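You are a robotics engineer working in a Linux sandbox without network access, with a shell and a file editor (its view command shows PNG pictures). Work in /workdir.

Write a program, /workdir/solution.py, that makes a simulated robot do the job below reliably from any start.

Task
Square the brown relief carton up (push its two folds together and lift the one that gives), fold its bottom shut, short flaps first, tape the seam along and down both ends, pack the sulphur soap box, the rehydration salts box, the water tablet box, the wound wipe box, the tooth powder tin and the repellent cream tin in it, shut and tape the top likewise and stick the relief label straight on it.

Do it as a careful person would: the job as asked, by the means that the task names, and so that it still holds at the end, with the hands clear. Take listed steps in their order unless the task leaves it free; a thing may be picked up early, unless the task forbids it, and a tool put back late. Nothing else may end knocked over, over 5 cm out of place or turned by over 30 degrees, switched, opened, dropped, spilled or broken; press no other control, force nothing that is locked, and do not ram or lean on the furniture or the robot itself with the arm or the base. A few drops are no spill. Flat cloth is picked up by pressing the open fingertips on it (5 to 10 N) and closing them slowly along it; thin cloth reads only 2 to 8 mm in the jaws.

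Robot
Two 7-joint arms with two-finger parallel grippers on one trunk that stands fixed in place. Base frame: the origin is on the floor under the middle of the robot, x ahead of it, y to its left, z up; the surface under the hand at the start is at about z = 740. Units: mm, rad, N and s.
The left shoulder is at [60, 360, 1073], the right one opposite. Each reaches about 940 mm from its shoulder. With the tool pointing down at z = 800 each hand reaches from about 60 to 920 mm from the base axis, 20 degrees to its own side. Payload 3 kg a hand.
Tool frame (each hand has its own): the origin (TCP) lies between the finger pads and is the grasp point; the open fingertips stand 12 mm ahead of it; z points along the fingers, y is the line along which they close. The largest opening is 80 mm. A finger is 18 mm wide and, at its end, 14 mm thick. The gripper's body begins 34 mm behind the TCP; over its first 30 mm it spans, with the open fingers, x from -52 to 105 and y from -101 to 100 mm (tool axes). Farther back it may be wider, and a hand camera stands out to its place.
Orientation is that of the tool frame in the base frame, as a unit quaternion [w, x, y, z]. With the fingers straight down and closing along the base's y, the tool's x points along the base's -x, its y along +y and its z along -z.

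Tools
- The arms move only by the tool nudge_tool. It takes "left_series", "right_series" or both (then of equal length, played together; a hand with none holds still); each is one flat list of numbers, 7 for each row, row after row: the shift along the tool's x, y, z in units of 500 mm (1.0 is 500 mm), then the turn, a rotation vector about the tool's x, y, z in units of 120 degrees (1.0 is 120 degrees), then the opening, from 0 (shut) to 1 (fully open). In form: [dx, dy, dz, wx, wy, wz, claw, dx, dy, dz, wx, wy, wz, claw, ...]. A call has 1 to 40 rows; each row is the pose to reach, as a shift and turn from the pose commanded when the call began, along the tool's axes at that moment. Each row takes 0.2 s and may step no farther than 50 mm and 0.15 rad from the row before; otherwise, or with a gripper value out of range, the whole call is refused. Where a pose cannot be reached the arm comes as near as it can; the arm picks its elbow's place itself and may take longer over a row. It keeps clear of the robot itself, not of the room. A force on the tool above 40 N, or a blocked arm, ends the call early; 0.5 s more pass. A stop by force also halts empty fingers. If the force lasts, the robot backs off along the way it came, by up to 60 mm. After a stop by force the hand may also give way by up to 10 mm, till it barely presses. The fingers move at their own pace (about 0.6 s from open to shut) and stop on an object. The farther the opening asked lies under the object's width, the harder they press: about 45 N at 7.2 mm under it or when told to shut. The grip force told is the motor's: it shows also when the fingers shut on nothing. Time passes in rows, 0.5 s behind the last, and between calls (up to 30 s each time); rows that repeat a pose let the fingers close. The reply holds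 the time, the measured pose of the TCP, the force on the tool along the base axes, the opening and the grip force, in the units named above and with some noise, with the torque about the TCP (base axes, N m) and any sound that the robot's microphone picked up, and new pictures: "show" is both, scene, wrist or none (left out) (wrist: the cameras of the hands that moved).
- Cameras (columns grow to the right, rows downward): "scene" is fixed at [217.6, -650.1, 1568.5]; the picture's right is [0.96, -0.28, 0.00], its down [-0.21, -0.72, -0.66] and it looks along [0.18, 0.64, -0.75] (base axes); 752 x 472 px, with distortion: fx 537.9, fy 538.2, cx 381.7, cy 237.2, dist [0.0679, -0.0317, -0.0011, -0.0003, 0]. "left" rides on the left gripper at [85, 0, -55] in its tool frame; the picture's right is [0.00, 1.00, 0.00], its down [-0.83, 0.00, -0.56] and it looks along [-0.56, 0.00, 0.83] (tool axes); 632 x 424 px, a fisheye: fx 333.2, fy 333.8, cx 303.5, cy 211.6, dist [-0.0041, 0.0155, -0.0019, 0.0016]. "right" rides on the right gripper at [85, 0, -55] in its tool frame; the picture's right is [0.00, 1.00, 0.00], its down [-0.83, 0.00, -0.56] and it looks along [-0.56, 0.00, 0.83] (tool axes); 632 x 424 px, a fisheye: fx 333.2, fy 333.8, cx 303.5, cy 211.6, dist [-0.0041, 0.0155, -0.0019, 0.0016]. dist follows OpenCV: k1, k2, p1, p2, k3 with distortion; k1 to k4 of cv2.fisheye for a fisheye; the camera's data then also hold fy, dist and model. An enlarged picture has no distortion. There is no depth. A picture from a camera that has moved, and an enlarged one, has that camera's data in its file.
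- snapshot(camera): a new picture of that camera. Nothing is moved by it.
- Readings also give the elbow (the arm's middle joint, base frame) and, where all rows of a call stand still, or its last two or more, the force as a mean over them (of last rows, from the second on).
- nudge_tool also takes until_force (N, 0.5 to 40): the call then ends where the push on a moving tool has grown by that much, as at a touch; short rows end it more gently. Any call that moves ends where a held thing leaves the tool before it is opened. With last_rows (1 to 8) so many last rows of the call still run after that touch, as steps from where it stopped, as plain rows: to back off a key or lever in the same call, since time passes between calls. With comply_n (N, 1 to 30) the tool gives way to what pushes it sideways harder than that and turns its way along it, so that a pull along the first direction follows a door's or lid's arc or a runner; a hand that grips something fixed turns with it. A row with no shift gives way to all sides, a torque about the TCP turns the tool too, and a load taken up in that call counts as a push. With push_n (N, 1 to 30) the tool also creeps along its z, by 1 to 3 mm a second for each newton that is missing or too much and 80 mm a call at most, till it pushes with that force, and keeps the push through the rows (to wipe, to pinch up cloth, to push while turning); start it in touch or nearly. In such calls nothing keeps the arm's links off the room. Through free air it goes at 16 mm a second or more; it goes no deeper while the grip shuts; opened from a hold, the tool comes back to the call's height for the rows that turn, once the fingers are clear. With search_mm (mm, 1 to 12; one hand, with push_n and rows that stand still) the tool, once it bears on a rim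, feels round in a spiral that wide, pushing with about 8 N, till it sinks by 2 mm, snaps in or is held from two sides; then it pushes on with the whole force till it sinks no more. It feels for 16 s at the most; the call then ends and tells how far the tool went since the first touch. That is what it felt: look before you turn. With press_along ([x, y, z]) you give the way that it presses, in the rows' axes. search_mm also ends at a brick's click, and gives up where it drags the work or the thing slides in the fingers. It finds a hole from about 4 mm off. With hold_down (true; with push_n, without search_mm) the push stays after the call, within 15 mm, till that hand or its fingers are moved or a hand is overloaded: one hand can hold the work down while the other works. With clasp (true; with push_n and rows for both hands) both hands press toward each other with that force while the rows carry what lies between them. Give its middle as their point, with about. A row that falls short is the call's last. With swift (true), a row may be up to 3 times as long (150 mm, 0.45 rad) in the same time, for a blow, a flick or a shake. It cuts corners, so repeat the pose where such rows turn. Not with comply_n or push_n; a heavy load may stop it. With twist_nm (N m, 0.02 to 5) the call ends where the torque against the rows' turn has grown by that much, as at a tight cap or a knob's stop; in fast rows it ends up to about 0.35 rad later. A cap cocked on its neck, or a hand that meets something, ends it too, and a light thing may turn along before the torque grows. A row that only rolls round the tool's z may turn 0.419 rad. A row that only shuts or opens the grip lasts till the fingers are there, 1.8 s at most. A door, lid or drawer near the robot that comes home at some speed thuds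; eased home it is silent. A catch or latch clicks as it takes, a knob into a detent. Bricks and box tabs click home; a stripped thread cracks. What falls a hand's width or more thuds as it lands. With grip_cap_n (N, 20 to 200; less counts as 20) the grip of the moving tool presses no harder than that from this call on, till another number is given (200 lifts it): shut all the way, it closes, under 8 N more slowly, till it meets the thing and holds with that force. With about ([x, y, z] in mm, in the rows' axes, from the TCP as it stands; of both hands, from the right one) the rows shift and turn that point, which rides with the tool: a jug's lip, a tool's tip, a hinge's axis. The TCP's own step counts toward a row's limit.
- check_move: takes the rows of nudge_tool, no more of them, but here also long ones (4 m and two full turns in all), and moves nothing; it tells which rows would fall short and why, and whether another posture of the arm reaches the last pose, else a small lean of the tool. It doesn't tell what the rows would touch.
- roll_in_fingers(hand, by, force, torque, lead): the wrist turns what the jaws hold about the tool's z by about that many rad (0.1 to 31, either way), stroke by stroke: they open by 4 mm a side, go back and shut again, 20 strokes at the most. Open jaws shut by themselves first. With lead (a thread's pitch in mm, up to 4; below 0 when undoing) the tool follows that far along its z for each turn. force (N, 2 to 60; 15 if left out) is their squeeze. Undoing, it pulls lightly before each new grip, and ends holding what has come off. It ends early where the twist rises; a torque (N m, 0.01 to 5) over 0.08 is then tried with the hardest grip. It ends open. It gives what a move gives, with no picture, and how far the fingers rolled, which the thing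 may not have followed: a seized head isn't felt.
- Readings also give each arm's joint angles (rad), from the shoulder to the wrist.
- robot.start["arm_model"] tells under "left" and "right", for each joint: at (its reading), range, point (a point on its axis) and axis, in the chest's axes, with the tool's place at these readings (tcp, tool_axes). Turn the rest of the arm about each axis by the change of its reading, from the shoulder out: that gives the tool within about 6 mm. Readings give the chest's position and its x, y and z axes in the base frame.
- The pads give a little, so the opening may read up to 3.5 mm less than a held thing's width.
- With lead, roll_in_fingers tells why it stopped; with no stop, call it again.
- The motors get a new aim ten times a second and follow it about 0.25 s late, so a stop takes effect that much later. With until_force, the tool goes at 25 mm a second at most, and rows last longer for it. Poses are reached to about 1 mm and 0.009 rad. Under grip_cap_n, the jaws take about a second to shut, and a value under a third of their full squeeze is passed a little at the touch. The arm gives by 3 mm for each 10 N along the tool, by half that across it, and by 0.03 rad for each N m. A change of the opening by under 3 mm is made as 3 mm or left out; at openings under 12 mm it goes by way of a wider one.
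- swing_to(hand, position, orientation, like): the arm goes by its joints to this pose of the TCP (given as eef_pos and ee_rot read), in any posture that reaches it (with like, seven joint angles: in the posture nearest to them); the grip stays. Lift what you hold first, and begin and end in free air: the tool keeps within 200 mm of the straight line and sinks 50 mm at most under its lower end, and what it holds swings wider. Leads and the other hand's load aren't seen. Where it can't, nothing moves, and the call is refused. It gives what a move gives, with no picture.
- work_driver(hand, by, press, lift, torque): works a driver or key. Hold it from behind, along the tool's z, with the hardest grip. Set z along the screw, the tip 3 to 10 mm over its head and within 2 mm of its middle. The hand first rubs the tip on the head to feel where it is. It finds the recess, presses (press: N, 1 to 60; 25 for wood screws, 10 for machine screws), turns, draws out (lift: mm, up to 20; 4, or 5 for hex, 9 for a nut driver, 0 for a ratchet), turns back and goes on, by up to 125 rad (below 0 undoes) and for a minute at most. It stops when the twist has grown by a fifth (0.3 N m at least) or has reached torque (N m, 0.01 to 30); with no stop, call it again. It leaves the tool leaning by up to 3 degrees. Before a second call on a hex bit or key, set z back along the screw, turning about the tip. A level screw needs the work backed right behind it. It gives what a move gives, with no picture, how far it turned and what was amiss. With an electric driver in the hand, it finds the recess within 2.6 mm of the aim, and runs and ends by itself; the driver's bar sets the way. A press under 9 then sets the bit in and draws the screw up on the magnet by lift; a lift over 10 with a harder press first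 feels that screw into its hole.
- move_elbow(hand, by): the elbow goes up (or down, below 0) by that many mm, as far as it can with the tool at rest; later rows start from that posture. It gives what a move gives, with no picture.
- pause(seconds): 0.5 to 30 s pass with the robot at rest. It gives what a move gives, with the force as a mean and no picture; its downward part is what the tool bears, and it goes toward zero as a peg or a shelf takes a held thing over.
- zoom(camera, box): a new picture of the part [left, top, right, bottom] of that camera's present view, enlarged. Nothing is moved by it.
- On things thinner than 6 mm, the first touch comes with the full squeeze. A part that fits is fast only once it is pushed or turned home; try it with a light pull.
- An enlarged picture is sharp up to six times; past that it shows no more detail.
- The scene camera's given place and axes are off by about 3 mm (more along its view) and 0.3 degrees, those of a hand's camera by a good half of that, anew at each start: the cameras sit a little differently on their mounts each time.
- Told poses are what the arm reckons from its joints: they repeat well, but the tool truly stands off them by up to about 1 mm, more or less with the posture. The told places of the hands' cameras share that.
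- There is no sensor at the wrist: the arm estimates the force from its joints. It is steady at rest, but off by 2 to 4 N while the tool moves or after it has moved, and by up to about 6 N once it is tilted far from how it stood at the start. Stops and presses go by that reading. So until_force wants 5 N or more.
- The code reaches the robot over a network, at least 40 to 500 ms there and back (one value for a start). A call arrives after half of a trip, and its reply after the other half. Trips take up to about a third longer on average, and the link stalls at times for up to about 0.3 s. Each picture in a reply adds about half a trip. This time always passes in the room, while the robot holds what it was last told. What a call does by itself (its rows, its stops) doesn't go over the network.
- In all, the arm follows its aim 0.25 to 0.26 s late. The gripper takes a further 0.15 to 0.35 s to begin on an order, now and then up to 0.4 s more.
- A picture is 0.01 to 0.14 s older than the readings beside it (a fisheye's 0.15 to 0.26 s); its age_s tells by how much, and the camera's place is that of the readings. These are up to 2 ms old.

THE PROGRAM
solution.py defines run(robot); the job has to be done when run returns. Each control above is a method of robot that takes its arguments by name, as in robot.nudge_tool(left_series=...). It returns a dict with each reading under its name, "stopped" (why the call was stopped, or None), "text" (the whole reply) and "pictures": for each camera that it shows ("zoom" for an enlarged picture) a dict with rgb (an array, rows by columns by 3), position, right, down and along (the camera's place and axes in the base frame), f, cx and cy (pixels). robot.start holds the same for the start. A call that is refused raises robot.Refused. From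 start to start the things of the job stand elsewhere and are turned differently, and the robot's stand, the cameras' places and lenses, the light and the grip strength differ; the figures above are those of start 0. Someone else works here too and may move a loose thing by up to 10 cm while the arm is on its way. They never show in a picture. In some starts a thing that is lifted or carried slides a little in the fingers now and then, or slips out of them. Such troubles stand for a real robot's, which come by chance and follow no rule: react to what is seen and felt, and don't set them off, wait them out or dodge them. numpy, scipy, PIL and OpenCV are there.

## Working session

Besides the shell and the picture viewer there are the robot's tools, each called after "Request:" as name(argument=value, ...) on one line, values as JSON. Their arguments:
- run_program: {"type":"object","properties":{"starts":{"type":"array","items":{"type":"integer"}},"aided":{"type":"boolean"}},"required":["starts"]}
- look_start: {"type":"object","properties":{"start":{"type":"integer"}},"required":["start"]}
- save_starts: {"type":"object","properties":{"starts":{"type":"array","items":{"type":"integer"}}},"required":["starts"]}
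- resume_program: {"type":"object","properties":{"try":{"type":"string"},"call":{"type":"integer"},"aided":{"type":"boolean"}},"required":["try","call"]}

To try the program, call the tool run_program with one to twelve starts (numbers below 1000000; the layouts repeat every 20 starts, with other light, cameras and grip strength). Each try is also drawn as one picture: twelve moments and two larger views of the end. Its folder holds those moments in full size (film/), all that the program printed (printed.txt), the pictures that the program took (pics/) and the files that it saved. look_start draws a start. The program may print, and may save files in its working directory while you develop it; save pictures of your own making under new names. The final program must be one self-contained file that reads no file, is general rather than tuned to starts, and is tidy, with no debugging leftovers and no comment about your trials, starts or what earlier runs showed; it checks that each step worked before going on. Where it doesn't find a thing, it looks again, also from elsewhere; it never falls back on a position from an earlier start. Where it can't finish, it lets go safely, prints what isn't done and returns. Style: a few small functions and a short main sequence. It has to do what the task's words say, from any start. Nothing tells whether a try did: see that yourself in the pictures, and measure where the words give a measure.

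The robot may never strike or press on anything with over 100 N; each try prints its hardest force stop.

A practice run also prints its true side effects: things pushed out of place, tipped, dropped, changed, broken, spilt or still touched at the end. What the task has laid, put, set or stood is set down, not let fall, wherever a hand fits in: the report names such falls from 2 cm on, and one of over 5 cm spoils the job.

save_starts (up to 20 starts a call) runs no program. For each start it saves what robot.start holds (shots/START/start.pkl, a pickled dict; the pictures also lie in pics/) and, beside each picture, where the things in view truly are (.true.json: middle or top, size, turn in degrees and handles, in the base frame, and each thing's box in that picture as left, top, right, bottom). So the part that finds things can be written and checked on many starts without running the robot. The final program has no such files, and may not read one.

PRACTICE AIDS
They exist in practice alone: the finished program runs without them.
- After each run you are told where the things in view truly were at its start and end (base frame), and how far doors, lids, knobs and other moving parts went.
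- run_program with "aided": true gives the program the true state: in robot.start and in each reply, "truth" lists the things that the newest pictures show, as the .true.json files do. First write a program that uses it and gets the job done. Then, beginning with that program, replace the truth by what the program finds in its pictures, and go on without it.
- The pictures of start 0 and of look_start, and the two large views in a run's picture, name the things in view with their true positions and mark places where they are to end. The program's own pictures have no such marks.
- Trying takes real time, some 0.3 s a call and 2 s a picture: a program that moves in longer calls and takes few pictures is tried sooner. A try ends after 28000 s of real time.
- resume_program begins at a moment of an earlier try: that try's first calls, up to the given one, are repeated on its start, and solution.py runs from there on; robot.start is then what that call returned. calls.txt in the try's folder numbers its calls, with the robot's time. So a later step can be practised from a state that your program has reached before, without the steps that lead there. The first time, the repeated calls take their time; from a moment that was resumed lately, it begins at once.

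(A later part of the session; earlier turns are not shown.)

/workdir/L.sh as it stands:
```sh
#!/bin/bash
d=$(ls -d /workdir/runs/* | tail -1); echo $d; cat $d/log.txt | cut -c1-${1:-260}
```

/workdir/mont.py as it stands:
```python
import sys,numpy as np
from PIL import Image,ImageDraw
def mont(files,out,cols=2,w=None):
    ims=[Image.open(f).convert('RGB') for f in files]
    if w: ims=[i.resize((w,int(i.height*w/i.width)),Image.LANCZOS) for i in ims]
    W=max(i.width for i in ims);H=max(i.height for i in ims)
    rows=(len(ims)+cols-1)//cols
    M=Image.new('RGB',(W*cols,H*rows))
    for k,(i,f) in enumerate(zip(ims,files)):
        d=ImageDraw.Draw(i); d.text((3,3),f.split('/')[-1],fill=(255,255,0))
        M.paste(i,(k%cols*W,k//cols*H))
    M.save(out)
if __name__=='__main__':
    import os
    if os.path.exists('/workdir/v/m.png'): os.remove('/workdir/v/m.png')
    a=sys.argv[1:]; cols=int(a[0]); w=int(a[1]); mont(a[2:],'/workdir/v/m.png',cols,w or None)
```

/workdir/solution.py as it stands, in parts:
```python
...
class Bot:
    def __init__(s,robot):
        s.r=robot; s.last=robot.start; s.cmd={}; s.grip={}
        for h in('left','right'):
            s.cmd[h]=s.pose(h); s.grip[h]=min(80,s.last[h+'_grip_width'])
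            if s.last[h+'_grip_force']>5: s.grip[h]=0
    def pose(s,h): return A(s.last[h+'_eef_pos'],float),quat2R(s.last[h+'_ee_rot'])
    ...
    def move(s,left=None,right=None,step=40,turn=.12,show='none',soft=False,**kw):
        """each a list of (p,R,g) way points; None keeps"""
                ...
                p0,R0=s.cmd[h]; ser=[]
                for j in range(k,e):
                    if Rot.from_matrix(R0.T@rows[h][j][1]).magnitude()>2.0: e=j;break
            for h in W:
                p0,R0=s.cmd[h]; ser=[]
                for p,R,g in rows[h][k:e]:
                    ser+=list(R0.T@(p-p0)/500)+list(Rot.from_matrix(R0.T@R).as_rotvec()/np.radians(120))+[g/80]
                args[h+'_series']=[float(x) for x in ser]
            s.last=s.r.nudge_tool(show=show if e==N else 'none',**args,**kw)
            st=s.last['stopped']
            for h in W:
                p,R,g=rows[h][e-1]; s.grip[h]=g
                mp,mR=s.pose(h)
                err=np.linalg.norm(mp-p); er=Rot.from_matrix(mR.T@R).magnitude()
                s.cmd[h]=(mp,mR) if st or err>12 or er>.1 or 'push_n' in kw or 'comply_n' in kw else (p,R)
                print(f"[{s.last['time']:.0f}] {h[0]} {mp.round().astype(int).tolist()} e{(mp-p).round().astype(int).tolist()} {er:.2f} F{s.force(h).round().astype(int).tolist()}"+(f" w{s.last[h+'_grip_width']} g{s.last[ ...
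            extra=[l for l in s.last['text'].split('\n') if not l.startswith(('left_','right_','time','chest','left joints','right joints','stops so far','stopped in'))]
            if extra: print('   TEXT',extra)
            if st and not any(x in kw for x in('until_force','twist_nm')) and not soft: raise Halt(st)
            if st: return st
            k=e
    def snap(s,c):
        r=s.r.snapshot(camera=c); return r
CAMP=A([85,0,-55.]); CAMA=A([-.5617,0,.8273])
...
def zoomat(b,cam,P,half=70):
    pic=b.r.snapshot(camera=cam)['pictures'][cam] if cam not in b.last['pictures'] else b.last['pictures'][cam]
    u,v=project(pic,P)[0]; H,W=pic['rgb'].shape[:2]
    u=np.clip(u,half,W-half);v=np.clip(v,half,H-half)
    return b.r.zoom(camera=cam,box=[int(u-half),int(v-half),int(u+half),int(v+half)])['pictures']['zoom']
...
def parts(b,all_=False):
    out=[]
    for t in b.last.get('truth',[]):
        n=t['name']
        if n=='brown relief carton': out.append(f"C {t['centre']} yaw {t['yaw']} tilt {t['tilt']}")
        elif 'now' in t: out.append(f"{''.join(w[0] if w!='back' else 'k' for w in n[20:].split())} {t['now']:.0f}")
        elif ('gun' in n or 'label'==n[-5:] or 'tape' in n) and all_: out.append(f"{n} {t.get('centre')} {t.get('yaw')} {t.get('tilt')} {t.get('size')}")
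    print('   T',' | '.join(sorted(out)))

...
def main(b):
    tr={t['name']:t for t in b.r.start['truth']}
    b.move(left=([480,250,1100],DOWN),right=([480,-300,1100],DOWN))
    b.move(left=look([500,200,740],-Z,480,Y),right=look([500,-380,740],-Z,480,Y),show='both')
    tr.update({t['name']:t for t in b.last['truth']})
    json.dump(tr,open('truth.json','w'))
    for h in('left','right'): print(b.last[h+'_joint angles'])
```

View /workdir/v/m1.png

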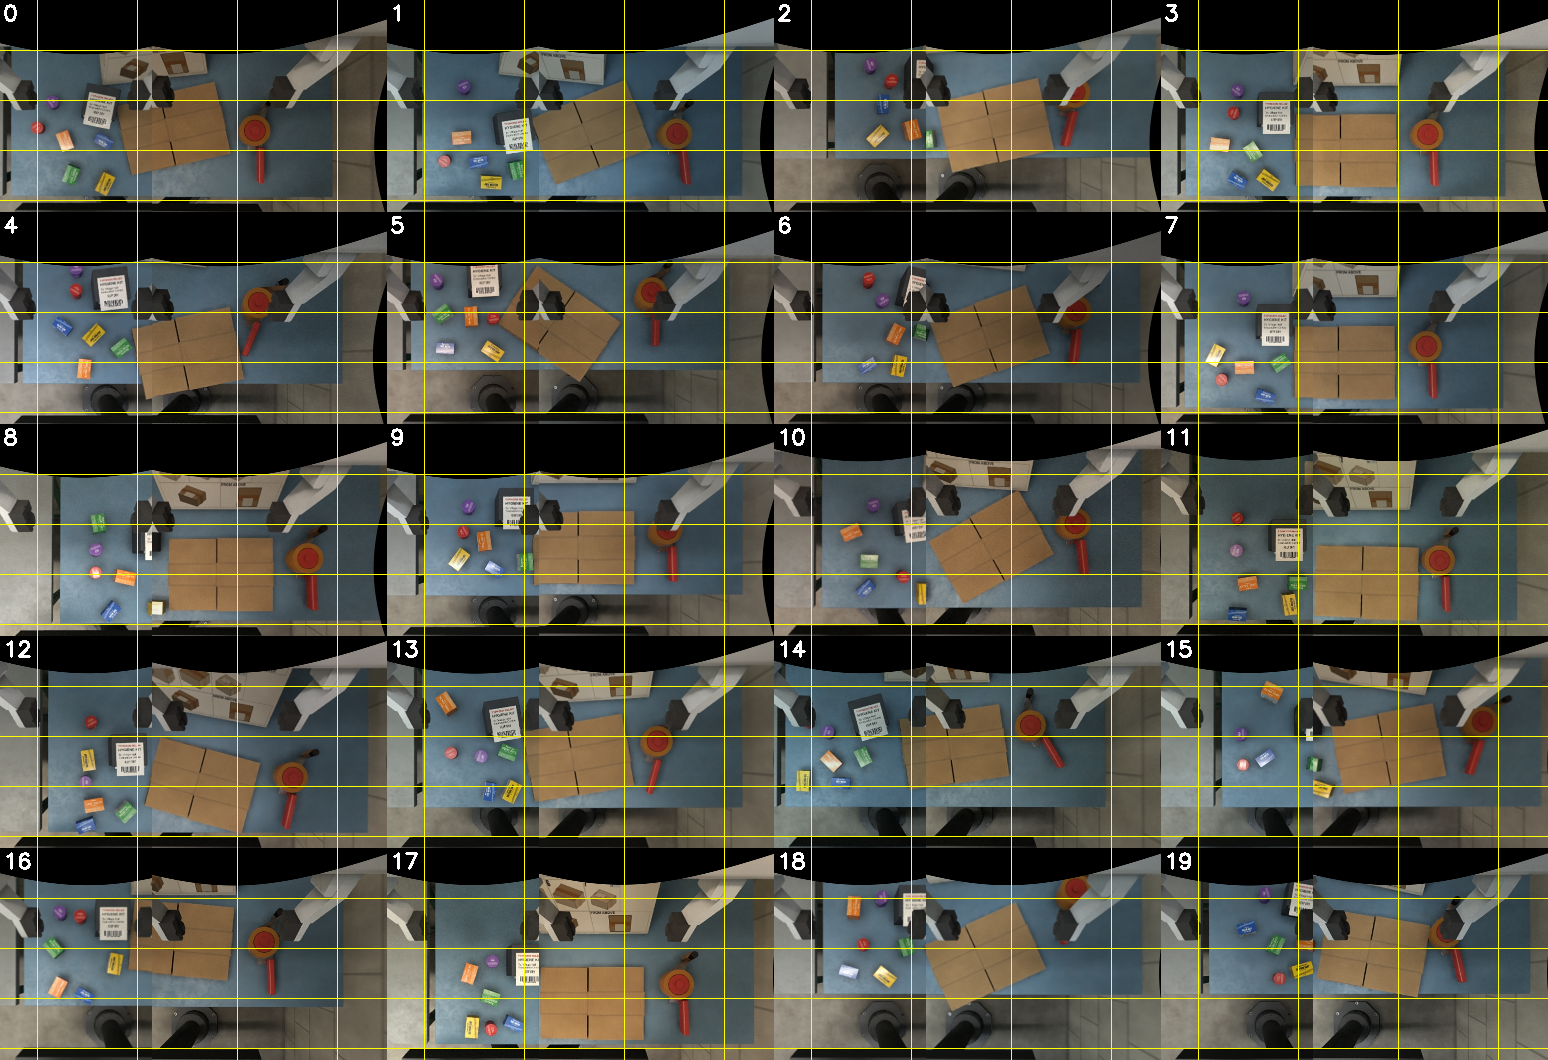

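```bash
cd /workdir; mkdir -p p; cat > p/a_core.py <<'EOF'
import cv2
import numpy as np
from scipy.optimize import minimize
from scipy.spatial.transform import Rotation

X, Y, Z = np.eye(3)
HANDS = (("left", 1), ("right", -1))
TABLE = 740.0
TIP = 12.0                      # fingertips ahead of the grasp point


class Trouble(Exception):
    """A step did not work."""


# ---------------------------------------------------------------- geometry

def vec(*v):
    return np.array(v, float)


def sin(deg):
    return np.sin(np.radians(deg))


def cos(deg):
    return np.cos(np.radians(deg))


def unit(v):
    return np.asarray(v, float) / np.linalg.norm(v)


def wrap(deg, period=360):
    return (deg + period / 2) % period - period / 2


def rot(axis, deg):
    return Rotation.from_rotvec(axis * np.radians(deg)).as_matrix()


def rotvec(R):
    return Rotation.from_matrix(R).as_rotvec()


def down(yaw):
    """Fingers down; at yaw 0 they close along y and the camera is on the robot's side."""
    return rot(Z, yaw) @ np.diag([-1.0, 1.0, -1.0])


class Place:
    """A frame on the table: calling it turns local coordinates into base ones."""

    def __init__(self, x, y, yaw):
        self.o, self.yaw, self.R = vec(x, y, TABLE), yaw, rot(Z, yaw)

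    def __call__(self, *v):
        return self.o + self.R @ vec(*v)

    def local(self, p):
        return (p - self.o) @ self.R

    def moved(self, dx=0, dy=0, turn=0):
        return Place(*self(dx, dy, 0)[:2], self.yaw + turn)

    def tips(self, at, R, opening=None):
        """Hand pose with the fingertips' middle at a local point, turned by a local R."""
        R = self.R @ R
        return self(*at) - TIP * R[:, 2], R, opening


# ---------------------------------------------------------------- motion

class Arms:
    """Moves the hands through absolute poses (position, rotation, opening in mm)."""

    def __init__(self, robot):
        self.robot, self.now = robot, robot.start
        self.aim = {h: (*self.pose(h), 80.0) for h, _ in HANDS}

    def pose(self, hand):
        w, x, y, z = self.now[hand + "_ee_rot"]
        return vec(*self.now[hand + "_eef_pos"]), Rotation.from_quat([x, y, z, w]).as_matrix()

    def force(self, hand):
        return vec(*self.now[hand + "_force"])

    def width(self, hand):
        return self.now[hand + "_grip_width"]

    def sync(self, *hands):
        for h in hands or self.aim:
            self.aim[h] = (*self.pose(h), self.aim[h][2])

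    def rows(self, ways, step):
        """Cuts way points into rows, equally many for each hand; None keeps a value."""
        last = {h: self.aim[h] for h in ways}
        rows = []
        for i in range(max(map(len, ways.values()))):
            goal = {h: tuple(a if v is None else v for a, v in zip(last[h], w[min(i, len(w) - 1)]))
                    for h, w in ways.items()}
            turn = {h: rotvec(last[h][1].T @ goal[h][1]) for h in ways}
            n = max(1, *(int(np.ceil(max(np.linalg.norm(goal[h][0] - last[h][0]) / step,
                                         np.linalg.norm(turn[h]) / 0.12) - 1e-6)) for h in ways))
            for t in np.arange(1, n + 1) / n:
                rows.append({h: (last[h][0] + t * (goal[h][0] - last[h][0]),
                                 last[h][1] @ Rotation.from_rotvec(t * turn[h]).as_matrix(),
                                 goal[h][2]) for h in ways})
            last = goal
        return rows

    def series(self, hand, rows):
        p0, R0, _ = self.aim[hand]
        return [float(v) for p, R, opening in (row[hand] for row in rows)
                for v in (*R0.T @ (p - p0) / 500, *rotvec(R0.T @ R) / np.radians(120), opening / 80)]

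    def go(self, step=40, show="none", **kw):
        """go(left=way, right=way, ...); returns True if until_force ended the move."""
        ways = {h: kw.pop(h) for h, _ in HANDS if h in kw}
        rows = self.rows({h: w if isinstance(w, list) else [w] for h, w in ways.items()}, step)
        while rows:
            n = 1
            while n < min(40, len(rows)) and all(
                    np.linalg.norm(rotvec(self.aim[h][1].T @ rows[n][h][1])) < 2 for h in ways):
                n += 1
            part, rows = rows[:n], rows[n:]
            self.now = self.robot.nudge_tool(show="none" if rows else show, **kw,
                                             **{h + "_series": self.series(h, part) for h in ways})
            self.aim.update(part[-1])
            stopped = self.now["stopped"]
            if stopped or "push_n" in kw:
                self.sync(*(() if stopped else ways))
            if stopped and "until_force" in kw and "as much as was asked" in stopped:
                return True
            if stopped:
                raise Trouble(stopped)
            if any(np.linalg.norm(self.pose(h)[0] - self.aim[h][0]) > 14
                   or np.linalg.norm(rotvec(self.pose(h)[1].T @ self.aim[h][1])) > 0.15 for h in ways):
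                self.sync()
                raise Trouble("a pose was out of reach")
        return False

    def shifted(self, hand, by, opening=None):
        return self.aim[hand][0] + by, None, opening

    def grip(self, hand, opening):
        self.go(**{hand: [(None, None, opening)] * 4})
        return self.width(hand)

    def press(self, hand, way, along, newton, **kw):
        """Follows the way while pressing along a base direction."""
        along = [float(v) for v in self.aim[hand][1].T @ along]
        self.go(**{hand: way}, push_n=newton, press_along=along, **kw)

    def swing(self, hand, pose, like):
        x, y, z, w = Rotation.from_matrix(pose[1]).as_quat()
        self.now = self.robot.swing_to(hand=hand, position=[float(v) for v in pose[0]],
                                       orientation=[float(v) for v in (w, x, y, z)], like=like)
        self.sync(hand)

    def wait(self, seconds):
        self.now = self.robot.pause(seconds=seconds)
EOF
cat > p/z_dev.py <<'EOF'

# ======== dev harness
import json, builtins
def log(*a):
    with open('log.txt','a') as f: f.write(' '.join(str(x) for x in a)+'\n')
class Spy:
    def __init__(s,r): s.r=r; s.start=r.start; s.Refused=r.Refused; s.n=N0; s.truth={}; s.take(r.start)
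    def take(s,o):
        for t in o.get('truth',[]) or []: s.truth[t['name']]=t
    def __getattr__(s,k):
        def f(**kw):
            o=getattr(s.r,k)(**kw); s.n+=1
            if o.get('pictures'): s.take(o)
            hs=[h for h in('left','right') if h+'_series' in kw or kw.get('hand')==h]
            if k in('nudge_tool','swing_to','move_elbow') and not QUIET:
                log(f"{s.n}[{o['time']:.0f}]"+''.join(f" {h[0]}{np.round(o[h+'_eef_pos']).astype(int).tolist()} F{np.round(o[h+'_force']).astype(int).tolist()}"+(f" w{o[h+'_grip_width']}" if o[h+'_grip_force']>2 else '') for h in hs).replace(', ',','),(o['stopped'] or '')[8:110])
            ex=[l for l in o['text'].split('\n') if not l.startswith(('left_','right_','time','chest','left joints','right joints','stops so far','stopped in'))]
            if ex and k not in('zoom','snapshot'): log(f'   {s.n} TEXT',str(ex)[:230])
            return o
        return f
def J(a,*hs): log('   q',*[np.round(a.now[h+'_joint angles'],2).tolist() for h in hs or('left','right')])
def parts(a,cam=None,more=()):
    if cam: o=a.robot.snapshot(camera=cam)
    else: o=a.now
    out=[]
    for t in o.get('truth',[]):
        n=t['name']
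        if n=='brown relief carton': out.append(f"C{t['centre']} y{t['yaw']} t{t['tilt']}")
        elif n.endswith('inside'): out.append(f"I{t['top']}")
        elif 'now' in t: out.append(f"{''.join(w[0] if w!='back' else 'k' for w in n[20:].split())} {t['now']:.0f}")
        elif any(m in n for m in more): out.append(f"{n} {t.get('centre')} y{t.get('yaw')} t{t.get('tilt')} {t.get('size') if 'label' in n else ''}")
    log('   T',' | '.join(sorted(out)).replace('.0','').replace(', ',','))
def peek(a,cam,P,half=70):
    pic=a.robot.snapshot(camera=cam)['pictures'][cam]
    u,v=project(pic,P[None])[0]; H,W=pic['rgb'].shape[:2]
    u=np.clip(u,half,W-half);v=np.clip(v,half,H-half)
    return a.robot.zoom(camera=cam,box=[int(u-half),int(v-half),int(u+half),int(v+half)])['pictures']['zoom']
def run(robot):
    a=Arms(Spy(robot))
    for h,_ in HANDS:
        a.aim[h]=(*a.pose(h),0 if a.now[h+'_grip_force']>5 else min(80,a.width(h)))
    try: main(a)
    except Trouble as e:
        log('TROUBLE',e); robot.snapshot(camera='scene')
    except Exception as e:
        import traceback; log(traceback.format_exc()[-700:]); robot.snapshot(camera='scene')
EOF
cat > p/b_cam.py <<'EOF'


# ---------------------------------------------------------------- cameras

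CAMERA_AT, CAMERA_ALONG = vec(85, 0, -55), unit(vec(-0.5617, 0, 0.8273))


def camera_pose(target, along, distance, right):
    """Hand pose whose camera looks at the target, with the picture's right as given."""
    along = unit(along)
    right = unit(right - along * (right @ along))
    R = np.column_stack([right, np.cross(along, right), along]) @ \
        np.array([Y, np.cross(CAMERA_ALONG, Y), CAMERA_ALONG])
    return target - along * distance - R @ CAMERA_AT, R, 80


def project(pic, points):
    """Pixels of base points in a picture."""
    c = (points - pic["position"]) @ np.array([pic["right"], pic["down"], pic["along"]]).T
    d = pic.get("dist")
    if pic.get("model") == "fisheye":
        r = np.hypot(c[..., :1], c[..., 1:2]) + 1e-9
        t = np.arctan2(r, c[..., 2:])
        xy = c[..., :2] / r * t * np.polyval([*d[::-1], 1], t * t)
    else:
        xy = c[..., :2] / c[..., 2:]
        if d is not None:
            xy = xy * np.polyval([d[1], d[0], 1], (xy * xy).sum(-1, keepdims=True))
    return xy * [pic["f"], pic.get("fy", pic["f"])] + [pic["cx"], pic["cy"]]
EOF
cat > p/d_tape.py <<'EOF'


# ---------------------------------------------------------------- tape gun

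ROLLER = vec(139, -52, 30)                  # in the gun's frame: nose, roll side, up
GUN_GRIP = vec(-45, -19.5, 30), rot(Y, -18) @ down(0)


def gun_grip(gun, up=0, opening=None):
    return gun(*GUN_GRIP[0]) + up * Z, gun.R @ GUN_GRIP[1], opening


def roller_at(box, x, z, tilt, y=0):
    """Hand pose that puts the roller over the seam; the handle leans by tilt toward -x."""
    nose, side = vec(sin(tilt), 0, -cos(tilt)), vec(cos(tilt), 0, sin(tilt))
    R = box.R @ np.column_stack([nose, side, np.cross(nose, side)])
    return box(x, y, z) + R @ (GUN_GRIP[0] - ROLLER), R @ GUN_GRIP[1], None
EOF
cat > mk.sh <<'EOF'
#!/bin/bash
# mk.sh N0 : dev build
cd /workdir; (cat p/[a-y]_*.py; echo; echo "N0=${1:-0}; QUIET=${2:-0}"; cat p/z_dev.py src/e.py) > solution.py; python3 -m py_compile solution.py
EOF
chmod +x mk.sh
cat > src/e.py <<'EOF'
def main(a):
    b0=Place(451,-290,-90.7); b1=Place(470,-295,28-180+180)
    b0=Place(451,-290,89.3)
    def pin(b,dz=0,g=0): return (b(0,97,186.5+75+dz),b.R@down(0),g)
    W=[Place(*(b0.o+(b1.o-b0.o)*t)[:2],b0.yaw+(b1.yaw-b0.yaw)*t) for t in np.linspace(0,1,12)]
    a.go(right=[pin(b,1) for b in W]); box=b1
    a.go(right=[pin(box,0,60)]*4+[pin(box,80,60)],show='scene'); parts(a)
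    def push(f,al,rho=58,out=0):
        W={}
        for h,s in HANDS:
            R=rot(X,-s*al)@down(-s*90)
            W[h]=box.tips(vec(0,s*(97+out-rho*sin(f)+3*cos(f)),186.5+rho*cos(f)+5*sin(f))+np.clip((90-f-al),-9,9)*R[:,0],R,50)
        return W
    def go(K,**kw):
        W=[push(*k) for k in K]
        a.go(left=[w['left'] for w in W],right=[w['right'] for w in W],show='scene',**kw); parts(a)
    go([(0,10,170,40),(0,25,62,30)]); J(a)
    go([(f,25) for f in [*range(0,91,10),93]]); a.wait(25)
    go([(70,25),(45,25),(30,25,80),(0,10,170,40)]); J(a)
    gun=Place(427,-651,2)
    R=rot(X,-20)@down(0)
    a.go(left=box.tips((-80,0,330),down(0),80),right=gun_grip(gun,300,60)); J(a)
    a.go(right=[gun_grip(gun,50)]); a.go(right=gun_grip(gun),step=15); a.grip('right',0)
    a.go(right=gun_grip(gun,40),step=10); a.go(right=gun_grip(gun,250)); J(a)
    a.go(left=box.tips((-80,0,194),down(0)),step=20)
    a.press('left',[(None,None,None)]*8,-Z,14,hold_down=True,show='scene'); parts(a); J(a)
    top=189
    a.go(right=[roller_at(box,140,top+20,0,-230),roller_at(box,145,top-55,0,-130),roller_at(box,135,top-55,0)],show='scene'); J(a); parts(a,more=['gun'])
EOF
./mk.sh 61; head -62 runs/027_start8/calls.txt | tail -5
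```

```text
58 382.6 s nudge_tool
59 386.5 s nudge_tool
60 387.9 s nudge_tool
61 390.6 s nudge_tool
62 396.8 s nudge_tool
```

Request:
resume_program(try="027_start8", call=61, aided=true)

```text
start 8: the program ran to its end; ended at 458 s after 17 calls; force stops 0; side effects: relief carton back bottom is still touched; relief carton front bottom is still touched; relief gun is still touched; picture: runs/035_start8/film.png
truly, at the start (base frame, mm): brown relief carton middle [403.0, -235.0, 742.0], turned -90.0 degrees; sulphur soap box middle [279.0, -74.0, 754.0], turned 87.0 degrees; brown relief carton inside top [363.0, -235.0, 838.0], turned -90.0 degrees; rehydration salts box middle [400.0, 62.0, 756.0], turned -102.0 degrees; water tablet box middle [271.0, 114.0, 752.0], turned 140.0 degrees; wound wipe box middle [604.0, 161.0, 755.0], turned -171.0 degrees; tooth powder tin middle [418.0, 173.0, 757.0], turned -168.0 degrees; repellent cream tin middle [504.0, 170.0, 754.0], turned 111.0 degrees; relief label middle [516.0, -34.0, 815.0], turned -90.0 degrees; carton leaflet middle [757.0, -330.0, 873.0], turned -90.0 degrees; label feeder middle [544.0, -34.0, 777.0], turned -90.0 degrees; brown relief carton back top flap middle [497.0, -425.0, 752.0], turned to 0.0 degrees (shut 90.0, open 0.0); brown relief carton left top flap middle [493.0, -220.0, 749.0], turned to 0.0 degrees (shut 90.0, open 0.0); brown relief carton right top flap middle [493.0, -440.0, 745.0], turned to -0.0 degrees (shut 90.0, open 0.0); brown relief carton front top flap middle [497.0, -235.0, 742.0], turned to 0.0 degrees (shut 90.0, open 0.0); brown relief carton back wall middle [403.0, -425.0, 752.0], turned to 178.0 degrees (shut 90.0, open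 0.0)
truly, at the end (base frame, mm): brown relief carton middle [427.0, -207.0, 881.0], turned -152.0 degrees; sulphur soap box middle [279.0, -74.0, 754.0], turned 87.0 degrees; brown relief carton inside top [472.0, -292.0, 921.0], turned -152.0 degrees; wound wipe box middle [604.0, 161.0, 755.0], turned -171.0 degrees; relief label middle [516.0, -34.0, 815.0], turned -90.0 degrees; brown relief carton right bottom flap middle [418.0, -320.0, 923.0], turned to 90.0 degrees (shut 90.0, open 0.0); brown relief carton right wall middle [376.0, -344.0, 881.0], turned to 91.7 degrees (shut 90.0, open 0.0); red tape gun middle [708.0, -444.0, 1072.0], turned -27.0 degrees; brown relief carton front bottom flap middle [449.0, -250.0, 927.0], turned to 90.2 degrees (shut 90.0, open 0.0); brown relief carton back bottom flap middle [500.0, -333.0, 927.0], turned to 90.2 degrees (shut 90.0, open 0.0); brown relief carton back wall middle [523.0, -375.0, 881.0], turned to 88.3 degrees (shut 90.0, open 0.0); brown relief carton left bottom flap middle [532.0, -262.0, 923.0], turned to 90.0 degrees (shut 90.0, open 0.0); brown relief carton right top flap middle [376.0, -344.0, 791.0], turned to -0.0 degrees (shut 90.0, open 0.0); brown relief carton front top flap middle [427.0, -208.0, 788.0], turned to 0.7 degrees (shut 90.0, open 0.0); brown relief carton back top flap middle [523.0, -375.0, 788.0], turned to 0.8 degrees (shut 90.0, open 0.0); brown relief carton left wall middle [573.0, -238.0, 881.0], turned to 91.7 degrees (shut 90.0, open 0.0)
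truly, parts that move: brown relief carton back top flap turns from 90 (shut) to 0 (open) degrees: 0 at the start, 0 to 0.9 on the way, 0.8 at the end; brown relief carton left top flap turns from 90 (shut) to 0 (open) degrees: 0 at the start, 0 to 0 on the way, 0 at the end; brown relief carton right top flap turns from 90 (shut) to 0 (open) degrees: -0 at the start, -0 to -0 on the way, -0 at the end; brown relief carton front top flap turns from 90 (shut) to 0 (open) degrees: 0 at the start, -1.1 to 0.7 on the way, 0.7 at the end; brown relief carton back wall turns from 90 (shut) to 0 (open) degrees: 178 at the start, 88.1 to 178 on the way, 88.3 at the end; brown relief carton right bottom flap turns from 90 (shut) to 0 (open) degrees: 89.1 at the start, 89.1 to 90 on the way, 90 at the end; brown relief carton left bottom flap turns from 90 (shut) to 0 (open) degrees: 90 at the start, 89.8 to 90 on the way, 90 at the end; brown relief carton back bottom flap turns from 90 (shut) to 0 (open) degrees: 0.3 at the start, 0.3 to 90.2 on the way, 90.2 at the end
```

```bash
cd /workdir; ./L.sh 200; python3 mont.py 2 640 $(ls runs/035*/pics/*scene.png| tail -2)
```

```text
/workdir/runs/035_start8
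62[394] r[425,-209,1002] F[1,0,2] w3.1 
63[396] r[425,-210,1080] F[2,0,-1] 
   T C[426,-208,881] y-152 t90 | I[472,-293,921] | fbf 0 | ftf -1 | kbf 0 | kw 88 | lbf 90 | lw 92 | rbf 89 | rw 92
64[400] l[404,-168,994] F[1,0,0] r[537,-421,995] F[0,0,1] 
   T C[426,-208,881] y-152 t90 | I[472,-293,921] | fbf 0 | ftf -1 | kbf 0 | ktf 1 | kw 88 | lbf 90 | lw 92 | rbf 89 | rw 92
   q [0.48, 0.22, 0.5, 2.19, -0.17, 0.33, 0.02] [1.48, -0.52, -1.63, 2.18, -0.16, 1.19, -2.06]
65[403] l[455,-262,945] F[-1,2,5] r[488,-328,944] F[2,-2,6] 
   T C[427,-208,881] y-152 t90 | I[472,-293,921] | fbf 89 | ftf -0 | kbf 90 | ktf 1 | kw 88 | lbf 90 | lw 92 | rbf 90 | rw 92
67[432] l[400,-161,1106] F[0,0,0] r[541,-429,1105] F[1,0,0] 
   T C[427,-207,881] y-152 t90 | I[472,-293,921] | fbf 53 | ftf 0 | kbf 54 | kw 88 | lbf 90 | lw 92 | rbf 89 | rw 92
   q [0.49, 0.12, 0.52, 1.89, -0.06, 0.97, -0.05] [1.15, -0.47, -1.19, 2.12, -0.28, 1.31, -1.95]
68[437] l[401,-322,1083] F[0,0,0] r[391,-658,1072] F[2,0,-2] 
69[438] l[400,-332,1082] F[2,0,1] r[382,-672,1070] F[1,0,-2] 
   q [1.01, 0.92, 0.28, 0.65, -0.23, 1.59, 1.67] [0.1, -0.63, -0.9, 2.54, -0.36, 0.82, -0.56]
70[440] r[380,-673,820] F[2,-1,0] 
71[441] r[380,-673,769] F[2,0,-1] 
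72[444] r[380,-672,769] F[2,1,-1] w22.0 
73[445] r[380,-673,809] F[2,0,-6] w22.0 
74[447] r[381,-673,1019] F[2,0,-5] w22.0 
   q [1.01, 0.95, 0.28, 0.61, -0.22, 1.61, 1.66] [0.13, -0.54, -0.98, 2.62, -0.34, 0.66, -0.61]
75[449] l[401,-332,949] F[0,-2,6] 
76[452] l[401,-332,941] F[0,1,14] 
   T C[426,-207,881] y-152 t90 | I[472,-292,921] | fbf 90 | kbf 90 | kw 88 | lbf 90 | rbf 90 | rw 92
   q [0.96, 0.9, 0.27, 1.06, -0.22, 1.21, 1.7] [0.13, -0.54, -0.98, 2.62, -0.34, 0.66, -0.61]
77[458] r[685,-451,1116] F[0,0,-2] w22.0 
   77 TEXT ['right hand out of reach, approached as far as the arm can: row 15 (row 15: the arm is stretched; short by 29.0 mm and 0.122 rad)']
TROUBLE a pose was out of reach
```

```bash
cd /workdir && ls && ls p src && cat mk.sh L.sh && cat p/a_core.py p/b_cam.py p/d_tape.py p/z_dev.py
```

```text
L.sh
__pycache__
devlib.py
kin.py
lay.py
map20.py
mk.sh
mont.py
p
pics
runs
shots
solution.py
src
start0
v
p:
a_core.py
b_cam.py
d_tape.py
z_dev.py

src:
base0.py
e.py
e1.py
gun.py
sq.py
#!/bin/bash
# mk.sh N0 : dev build
cd /workdir; (cat p/[a-y]_*.py; echo; echo "N0=${1:-0}; QUIET=${2:-0}"; cat p/z_dev.py src/e.py) > solution.py; python3 -m py_compile solution.py
#!/bin/bash
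d=$(ls -d /workdir/runs/* | tail -1); echo $d; cat $d/log.txt | cut -c1-${1:-260}
import cv2
import numpy as np
from scipy.optimize import minimize
from scipy.spatial.transform import Rotation

X, Y, Z = np.eye(3)
HANDS = (("left", 1), ("right", -1))
TABLE = 740.0
TIP = 12.0                      # fingertips ahead of the grasp point


class Trouble(Exception):
    """A step did not work."""


# ---------------------------------------------------------------- geometry

def vec(*v):
    return np.array(v, float)


def sin(deg):
    return np.sin(np.radians(deg))


def cos(deg):
    return np.cos(np.radians(deg))


def unit(v):
    return np.asarray(v, float) / np.linalg.norm(v)


def wrap(deg, period=360):
    return (deg + period / 2) % period - period / 2


def rot(axis, deg):
    return Rotation.from_rotvec(axis * np.radians(deg)).as_matrix()


def rotvec(R):
    return Rotation.from_matrix(R).as_rotvec()


def down(yaw):
    """Fingers down; at yaw 0 they close along y and the camera is on the robot's side."""
    return rot(Z, yaw) @ np.diag([-1.0, 1.0, -1.0])


class Place:
    """A frame on the table: calling it turns local coordinates into base ones."""

    def __init__(self, x, y, yaw):
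        self.o, self.yaw, self.R = vec(x, y, TABLE), yaw, rot(Z, yaw)

    def __call__(self, *v):
        return self.o + self.R @ vec(*v)

    def local(self, p):
        return (p - self.o) @ self.R

    def moved(self, dx=0, dy=0, turn=0):
        return Place(*self(dx, dy, 0)[:2], self.yaw + turn)

    def tips(self, at, R, opening=None):
        """Hand pose with the fingertips' middle at a local point, turned by a local R."""
        R = self.R @ R
        return self(*at) - TIP * R[:, 2], R, opening


# ---------------------------------------------------------------- motion

class Arms:
    """Moves the hands through absolute poses (position, rotation, opening in mm)."""

    def __init__(self, robot):
        self.robot, self.now = robot, robot.start
        self.aim = {h: (*self.pose(h), 80.0) for h, _ in HANDS}

    def pose(self, hand):
        w, x, y, z = self.now[hand + "_ee_rot"]
        return vec(*self.now[hand + "_eef_pos"]), Rotation.from_quat([x, y, z, w]).as_matrix()

    def force(self, hand):
        return vec(*self.now[hand + "_force"])

    def width(self, hand):
        return self.now[hand + "_grip_width"]

    def sync(self, *hands):
        for h in hands or self.aim:
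            self.aim[h] = (*self.pose(h), self.aim[h][2])

    def rows(self, ways, step):
        """Cuts way points into rows, equally many for each hand; None keeps a value."""
        last = {h: self.aim[h] for h in ways}
        rows = []
        for i in range(max(map(len, ways.values()))):
            goal = {h: tuple(a if v is None else v for a, v in zip(last[h], w[min(i, len(w) - 1)]))
                    for h, w in ways.items()}
            turn = {h: rotvec(last[h][1].T @ goal[h][1]) for h in ways}
            n = max(1, *(int(np.ceil(max(np.linalg.norm(goal[h][0] - last[h][0]) / step,
                                         np.linalg.norm(turn[h]) / 0.12) - 1e-6)) for h in ways))
            for t in np.arange(1, n + 1) / n:
                rows.append({h: (last[h][0] + t * (goal[h][0] - last[h][0]),
                                 last[h][1] @ Rotation.from_rotvec(t * turn[h]).as_matrix(),
                                 goal[h][2]) for h in ways})
            last = goal
        return rows

    def series(self, hand, rows):
        p0, R0, _ = self.aim[hand]
        return [float(v) for p, R, opening in (row[hand] for row in rows)
                for v in (*R0.T @ (p - p0) / 500, *rotvec(R0.T @ R) / np.radians(120), opening / 80)]

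    def go(self, step=40, show="none", **kw):
        """go(left=way, right=way, ...); returns True if until_force ended the move."""
        ways = {h: kw.pop(h) for h, _ in HANDS if h in kw}
        rows = self.rows({h: w if isinstance(w, list) else [w] for h, w in ways.items()}, step)
        while rows:
            n = 1
            while n < min(40, len(rows)) and all(
                    np.linalg.norm(rotvec(self.aim[h][1].T @ rows[n][h][1])) < 2 for h in ways):
                n += 1
            part, rows = rows[:n], rows[n:]
            self.now = self.robot.nudge_tool(show="none" if rows else show, **kw,
                                             **{h + "_series": self.series(h, part) for h in ways})
            self.aim.update(part[-1])
            stopped = self.now["stopped"]
            if stopped or "push_n" in kw:
                self.sync(*(() if stopped else ways))
            if stopped and "until_force" in kw and "as much as was asked" in stopped:
                return True
            if stopped:
                raise Trouble(stopped)
            if any(np.linalg.norm(self.pose(h)[0] - self.aim[h][0]) > 14
                   or np.linalg.norm(rotvec(self.pose(h)[1].T @ self.aim[h][1])) > 0.15 for h in ways):
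                self.sync()
                raise Trouble("a pose was out of reach")
        return False

    def shifted(self, hand, by, opening=None):
        return self.aim[hand][0] + by, None, opening

    def grip(self, hand, opening):
        self.go(**{hand: [(None, None, opening)] * 4})
        return self.width(hand)

    def press(self, hand, way, along, newton, **kw):
        """Follows the way while pressing along a base direction."""
        along = [float(v) for v in self.aim[hand][1].T @ along]
        self.go(**{hand: way}, push_n=newton, press_along=along, **kw)

    def swing(self, hand, pose, like):
        x, y, z, w = Rotation.from_matrix(pose[1]).as_quat()
        self.now = self.robot.swing_to(hand=hand, position=[float(v) for v in pose[0]],
                                       orientation=[float(v) for v in (w, x, y, z)], like=like)
        self.sync(hand)

    def wait(self, seconds):
        self.now = self.robot.pause(seconds=seconds)


# ---------------------------------------------------------------- cameras

CAMERA_AT, CAMERA_ALONG = vec(85, 0, -55), unit(vec(-0.5617, 0, 0.8273))


def camera_pose(target, along, distance, right):
    """Hand pose whose camera looks at the target, with the picture's right as given."""
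    along = unit(along)
    right = unit(right - along * (right @ along))
    R = np.column_stack([right, np.cross(along, right), along]) @ \
        np.array([Y, np.cross(CAMERA_ALONG, Y), CAMERA_ALONG])
    return target - along * distance - R @ CAMERA_AT, R, 80


def project(pic, points):
    """Pixels of base points in a picture."""
    c = (points - pic["position"]) @ np.array([pic["right"], pic["down"], pic["along"]]).T
    d = pic.get("dist")
    if pic.get("model") == "fisheye":
        r = np.hypot(c[..., :1], c[..., 1:2]) + 1e-9
        t = np.arctan2(r, c[..., 2:])
        xy = c[..., :2] / r * t * np.polyval([*d[::-1], 1], t * t)
    else:
        xy = c[..., :2] / c[..., 2:]
        if d is not None:
            xy = xy * np.polyval([d[1], d[0], 1], (xy * xy).sum(-1, keepdims=True))
    return xy * [pic["f"], pic.get("fy", pic["f"])] + [pic["cx"], pic["cy"]]


# ---------------------------------------------------------------- tape gun

ROLLER = vec(139, -52, 30)                  # in the gun's frame: nose, roll side, up
GUN_GRIP = vec(-45, -19.5, 30), rot(Y, -18) @ down(0)


def gun_grip(gun, up=0, opening=None):
    return gun(*GUN_GRIP[0]) + up * Z, gun.R @ GUN_GRIP[1], opening


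def roller_at(box, x, z, tilt, y=0):
    """Hand pose that puts the roller over the seam; the handle leans by tilt toward -x."""
    nose, side = vec(sin(tilt), 0, -cos(tilt)), vec(cos(tilt), 0, sin(tilt))
    R = box.R @ np.column_stack([nose, side, np.cross(nose, side)])
    return box(x, y, z) + R @ (GUN_GRIP[0] - ROLLER), R @ GUN_GRIP[1], None

# ======== dev harness
import json, builtins
def log(*a):
    with open('log.txt','a') as f: f.write(' '.join(str(x) for x in a)+'\n')
class Spy:
    def __init__(s,r): s.r=r; s.start=r.start; s.Refused=r.Refused; s.n=N0; s.truth={}; s.take(r.start)
    def take(s,o):
        for t in o.get('truth',[]) or []: s.truth[t['name']]=t
    def __getattr__(s,k):
        def f(**kw):
            o=getattr(s.r,k)(**kw); s.n+=1
            if o.get('pictures'): s.take(o)
            hs=[h for h in('left','right') if h+'_series' in kw or kw.get('hand')==h]
            if k in('nudge_tool','swing_to','move_elbow') and not QUIET:
                log(f"{s.n}[{o['time']:.0f}]"+''.join(f" {h[0]}{np.round(o[h+'_eef_pos']).astype(int).tolist()} F{np.round(o[h+'_force']).astype(int).tolist()}"+(f" w{o[h+'_grip_width']}" if o[h+'_grip_force']>2 else '') for h in hs).replace(', ',','),(o['stopped'] or '')[8:110])
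            ex=[l for l in o['text'].split('\n') if not l.startswith(('left_','right_','time','chest','left joints','right joints','stops so far','stopped in'))]
            if ex and k not in('zoom','snapshot'): log(f'   {s.n} TEXT',str(ex)[:230])
            return o
        return f
def J(a,*hs): log('   q',*[np.round(a.now[h+'_joint angles'],2).tolist() for h in hs or('left','right')])
def parts(a,cam=None,more=()):
    if cam: o=a.robot.snapshot(camera=cam)
    else: o=a.now
    out=[]
    for t in o.get('truth',[]):
        n=t['name']
        if n=='brown relief carton': out.append(f"C{t['centre']} y{t['yaw']} t{t['tilt']}")
        elif n.endswith('inside'): out.append(f"I{t['top']}")
        elif 'now' in t: out.append(f"{''.join(w[0] if w!='back' else 'k' for w in n[20:].split())} {t['now']:.0f}")
        elif any(m in n for m in more): out.append(f"{n} {t.get('centre')} y{t.get('yaw')} t{t.get('tilt')} {t.get('size') if 'label' in n else ''}")
    log('   T',' | '.join(sorted(out)).replace('.0','').replace(', ',','))
def peek(a,cam,P,half=70):
    pic=a.robot.snapshot(camera=cam)['pictures'][cam]
    u,v=project(pic,P[None])[0]; H,W=pic['rgb'].shape[:2]
    u=np.clip(u,half,W-half);v=np.clip(v,half,H-half)
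    return a.robot.zoom(camera=cam,box=[int(u-half),int(v-half),int(u+half),int(v+half)])['pictures']['zoom']
def run(robot):
    a=Arms(Spy(robot))
    for h,_ in HANDS:
        a.aim[h]=(*a.pose(h),0 if a.now[h+'_grip_force']>5 else min(80,a.width(h)))
    try: main(a)
    except Trouble as e:
        log('TROUBLE',e); robot.snapshot(camera='scene')
    except Exception as e:
        import traceback; log(traceback.format_exc()[-700:]); robot.snapshot(camera='scene')
```

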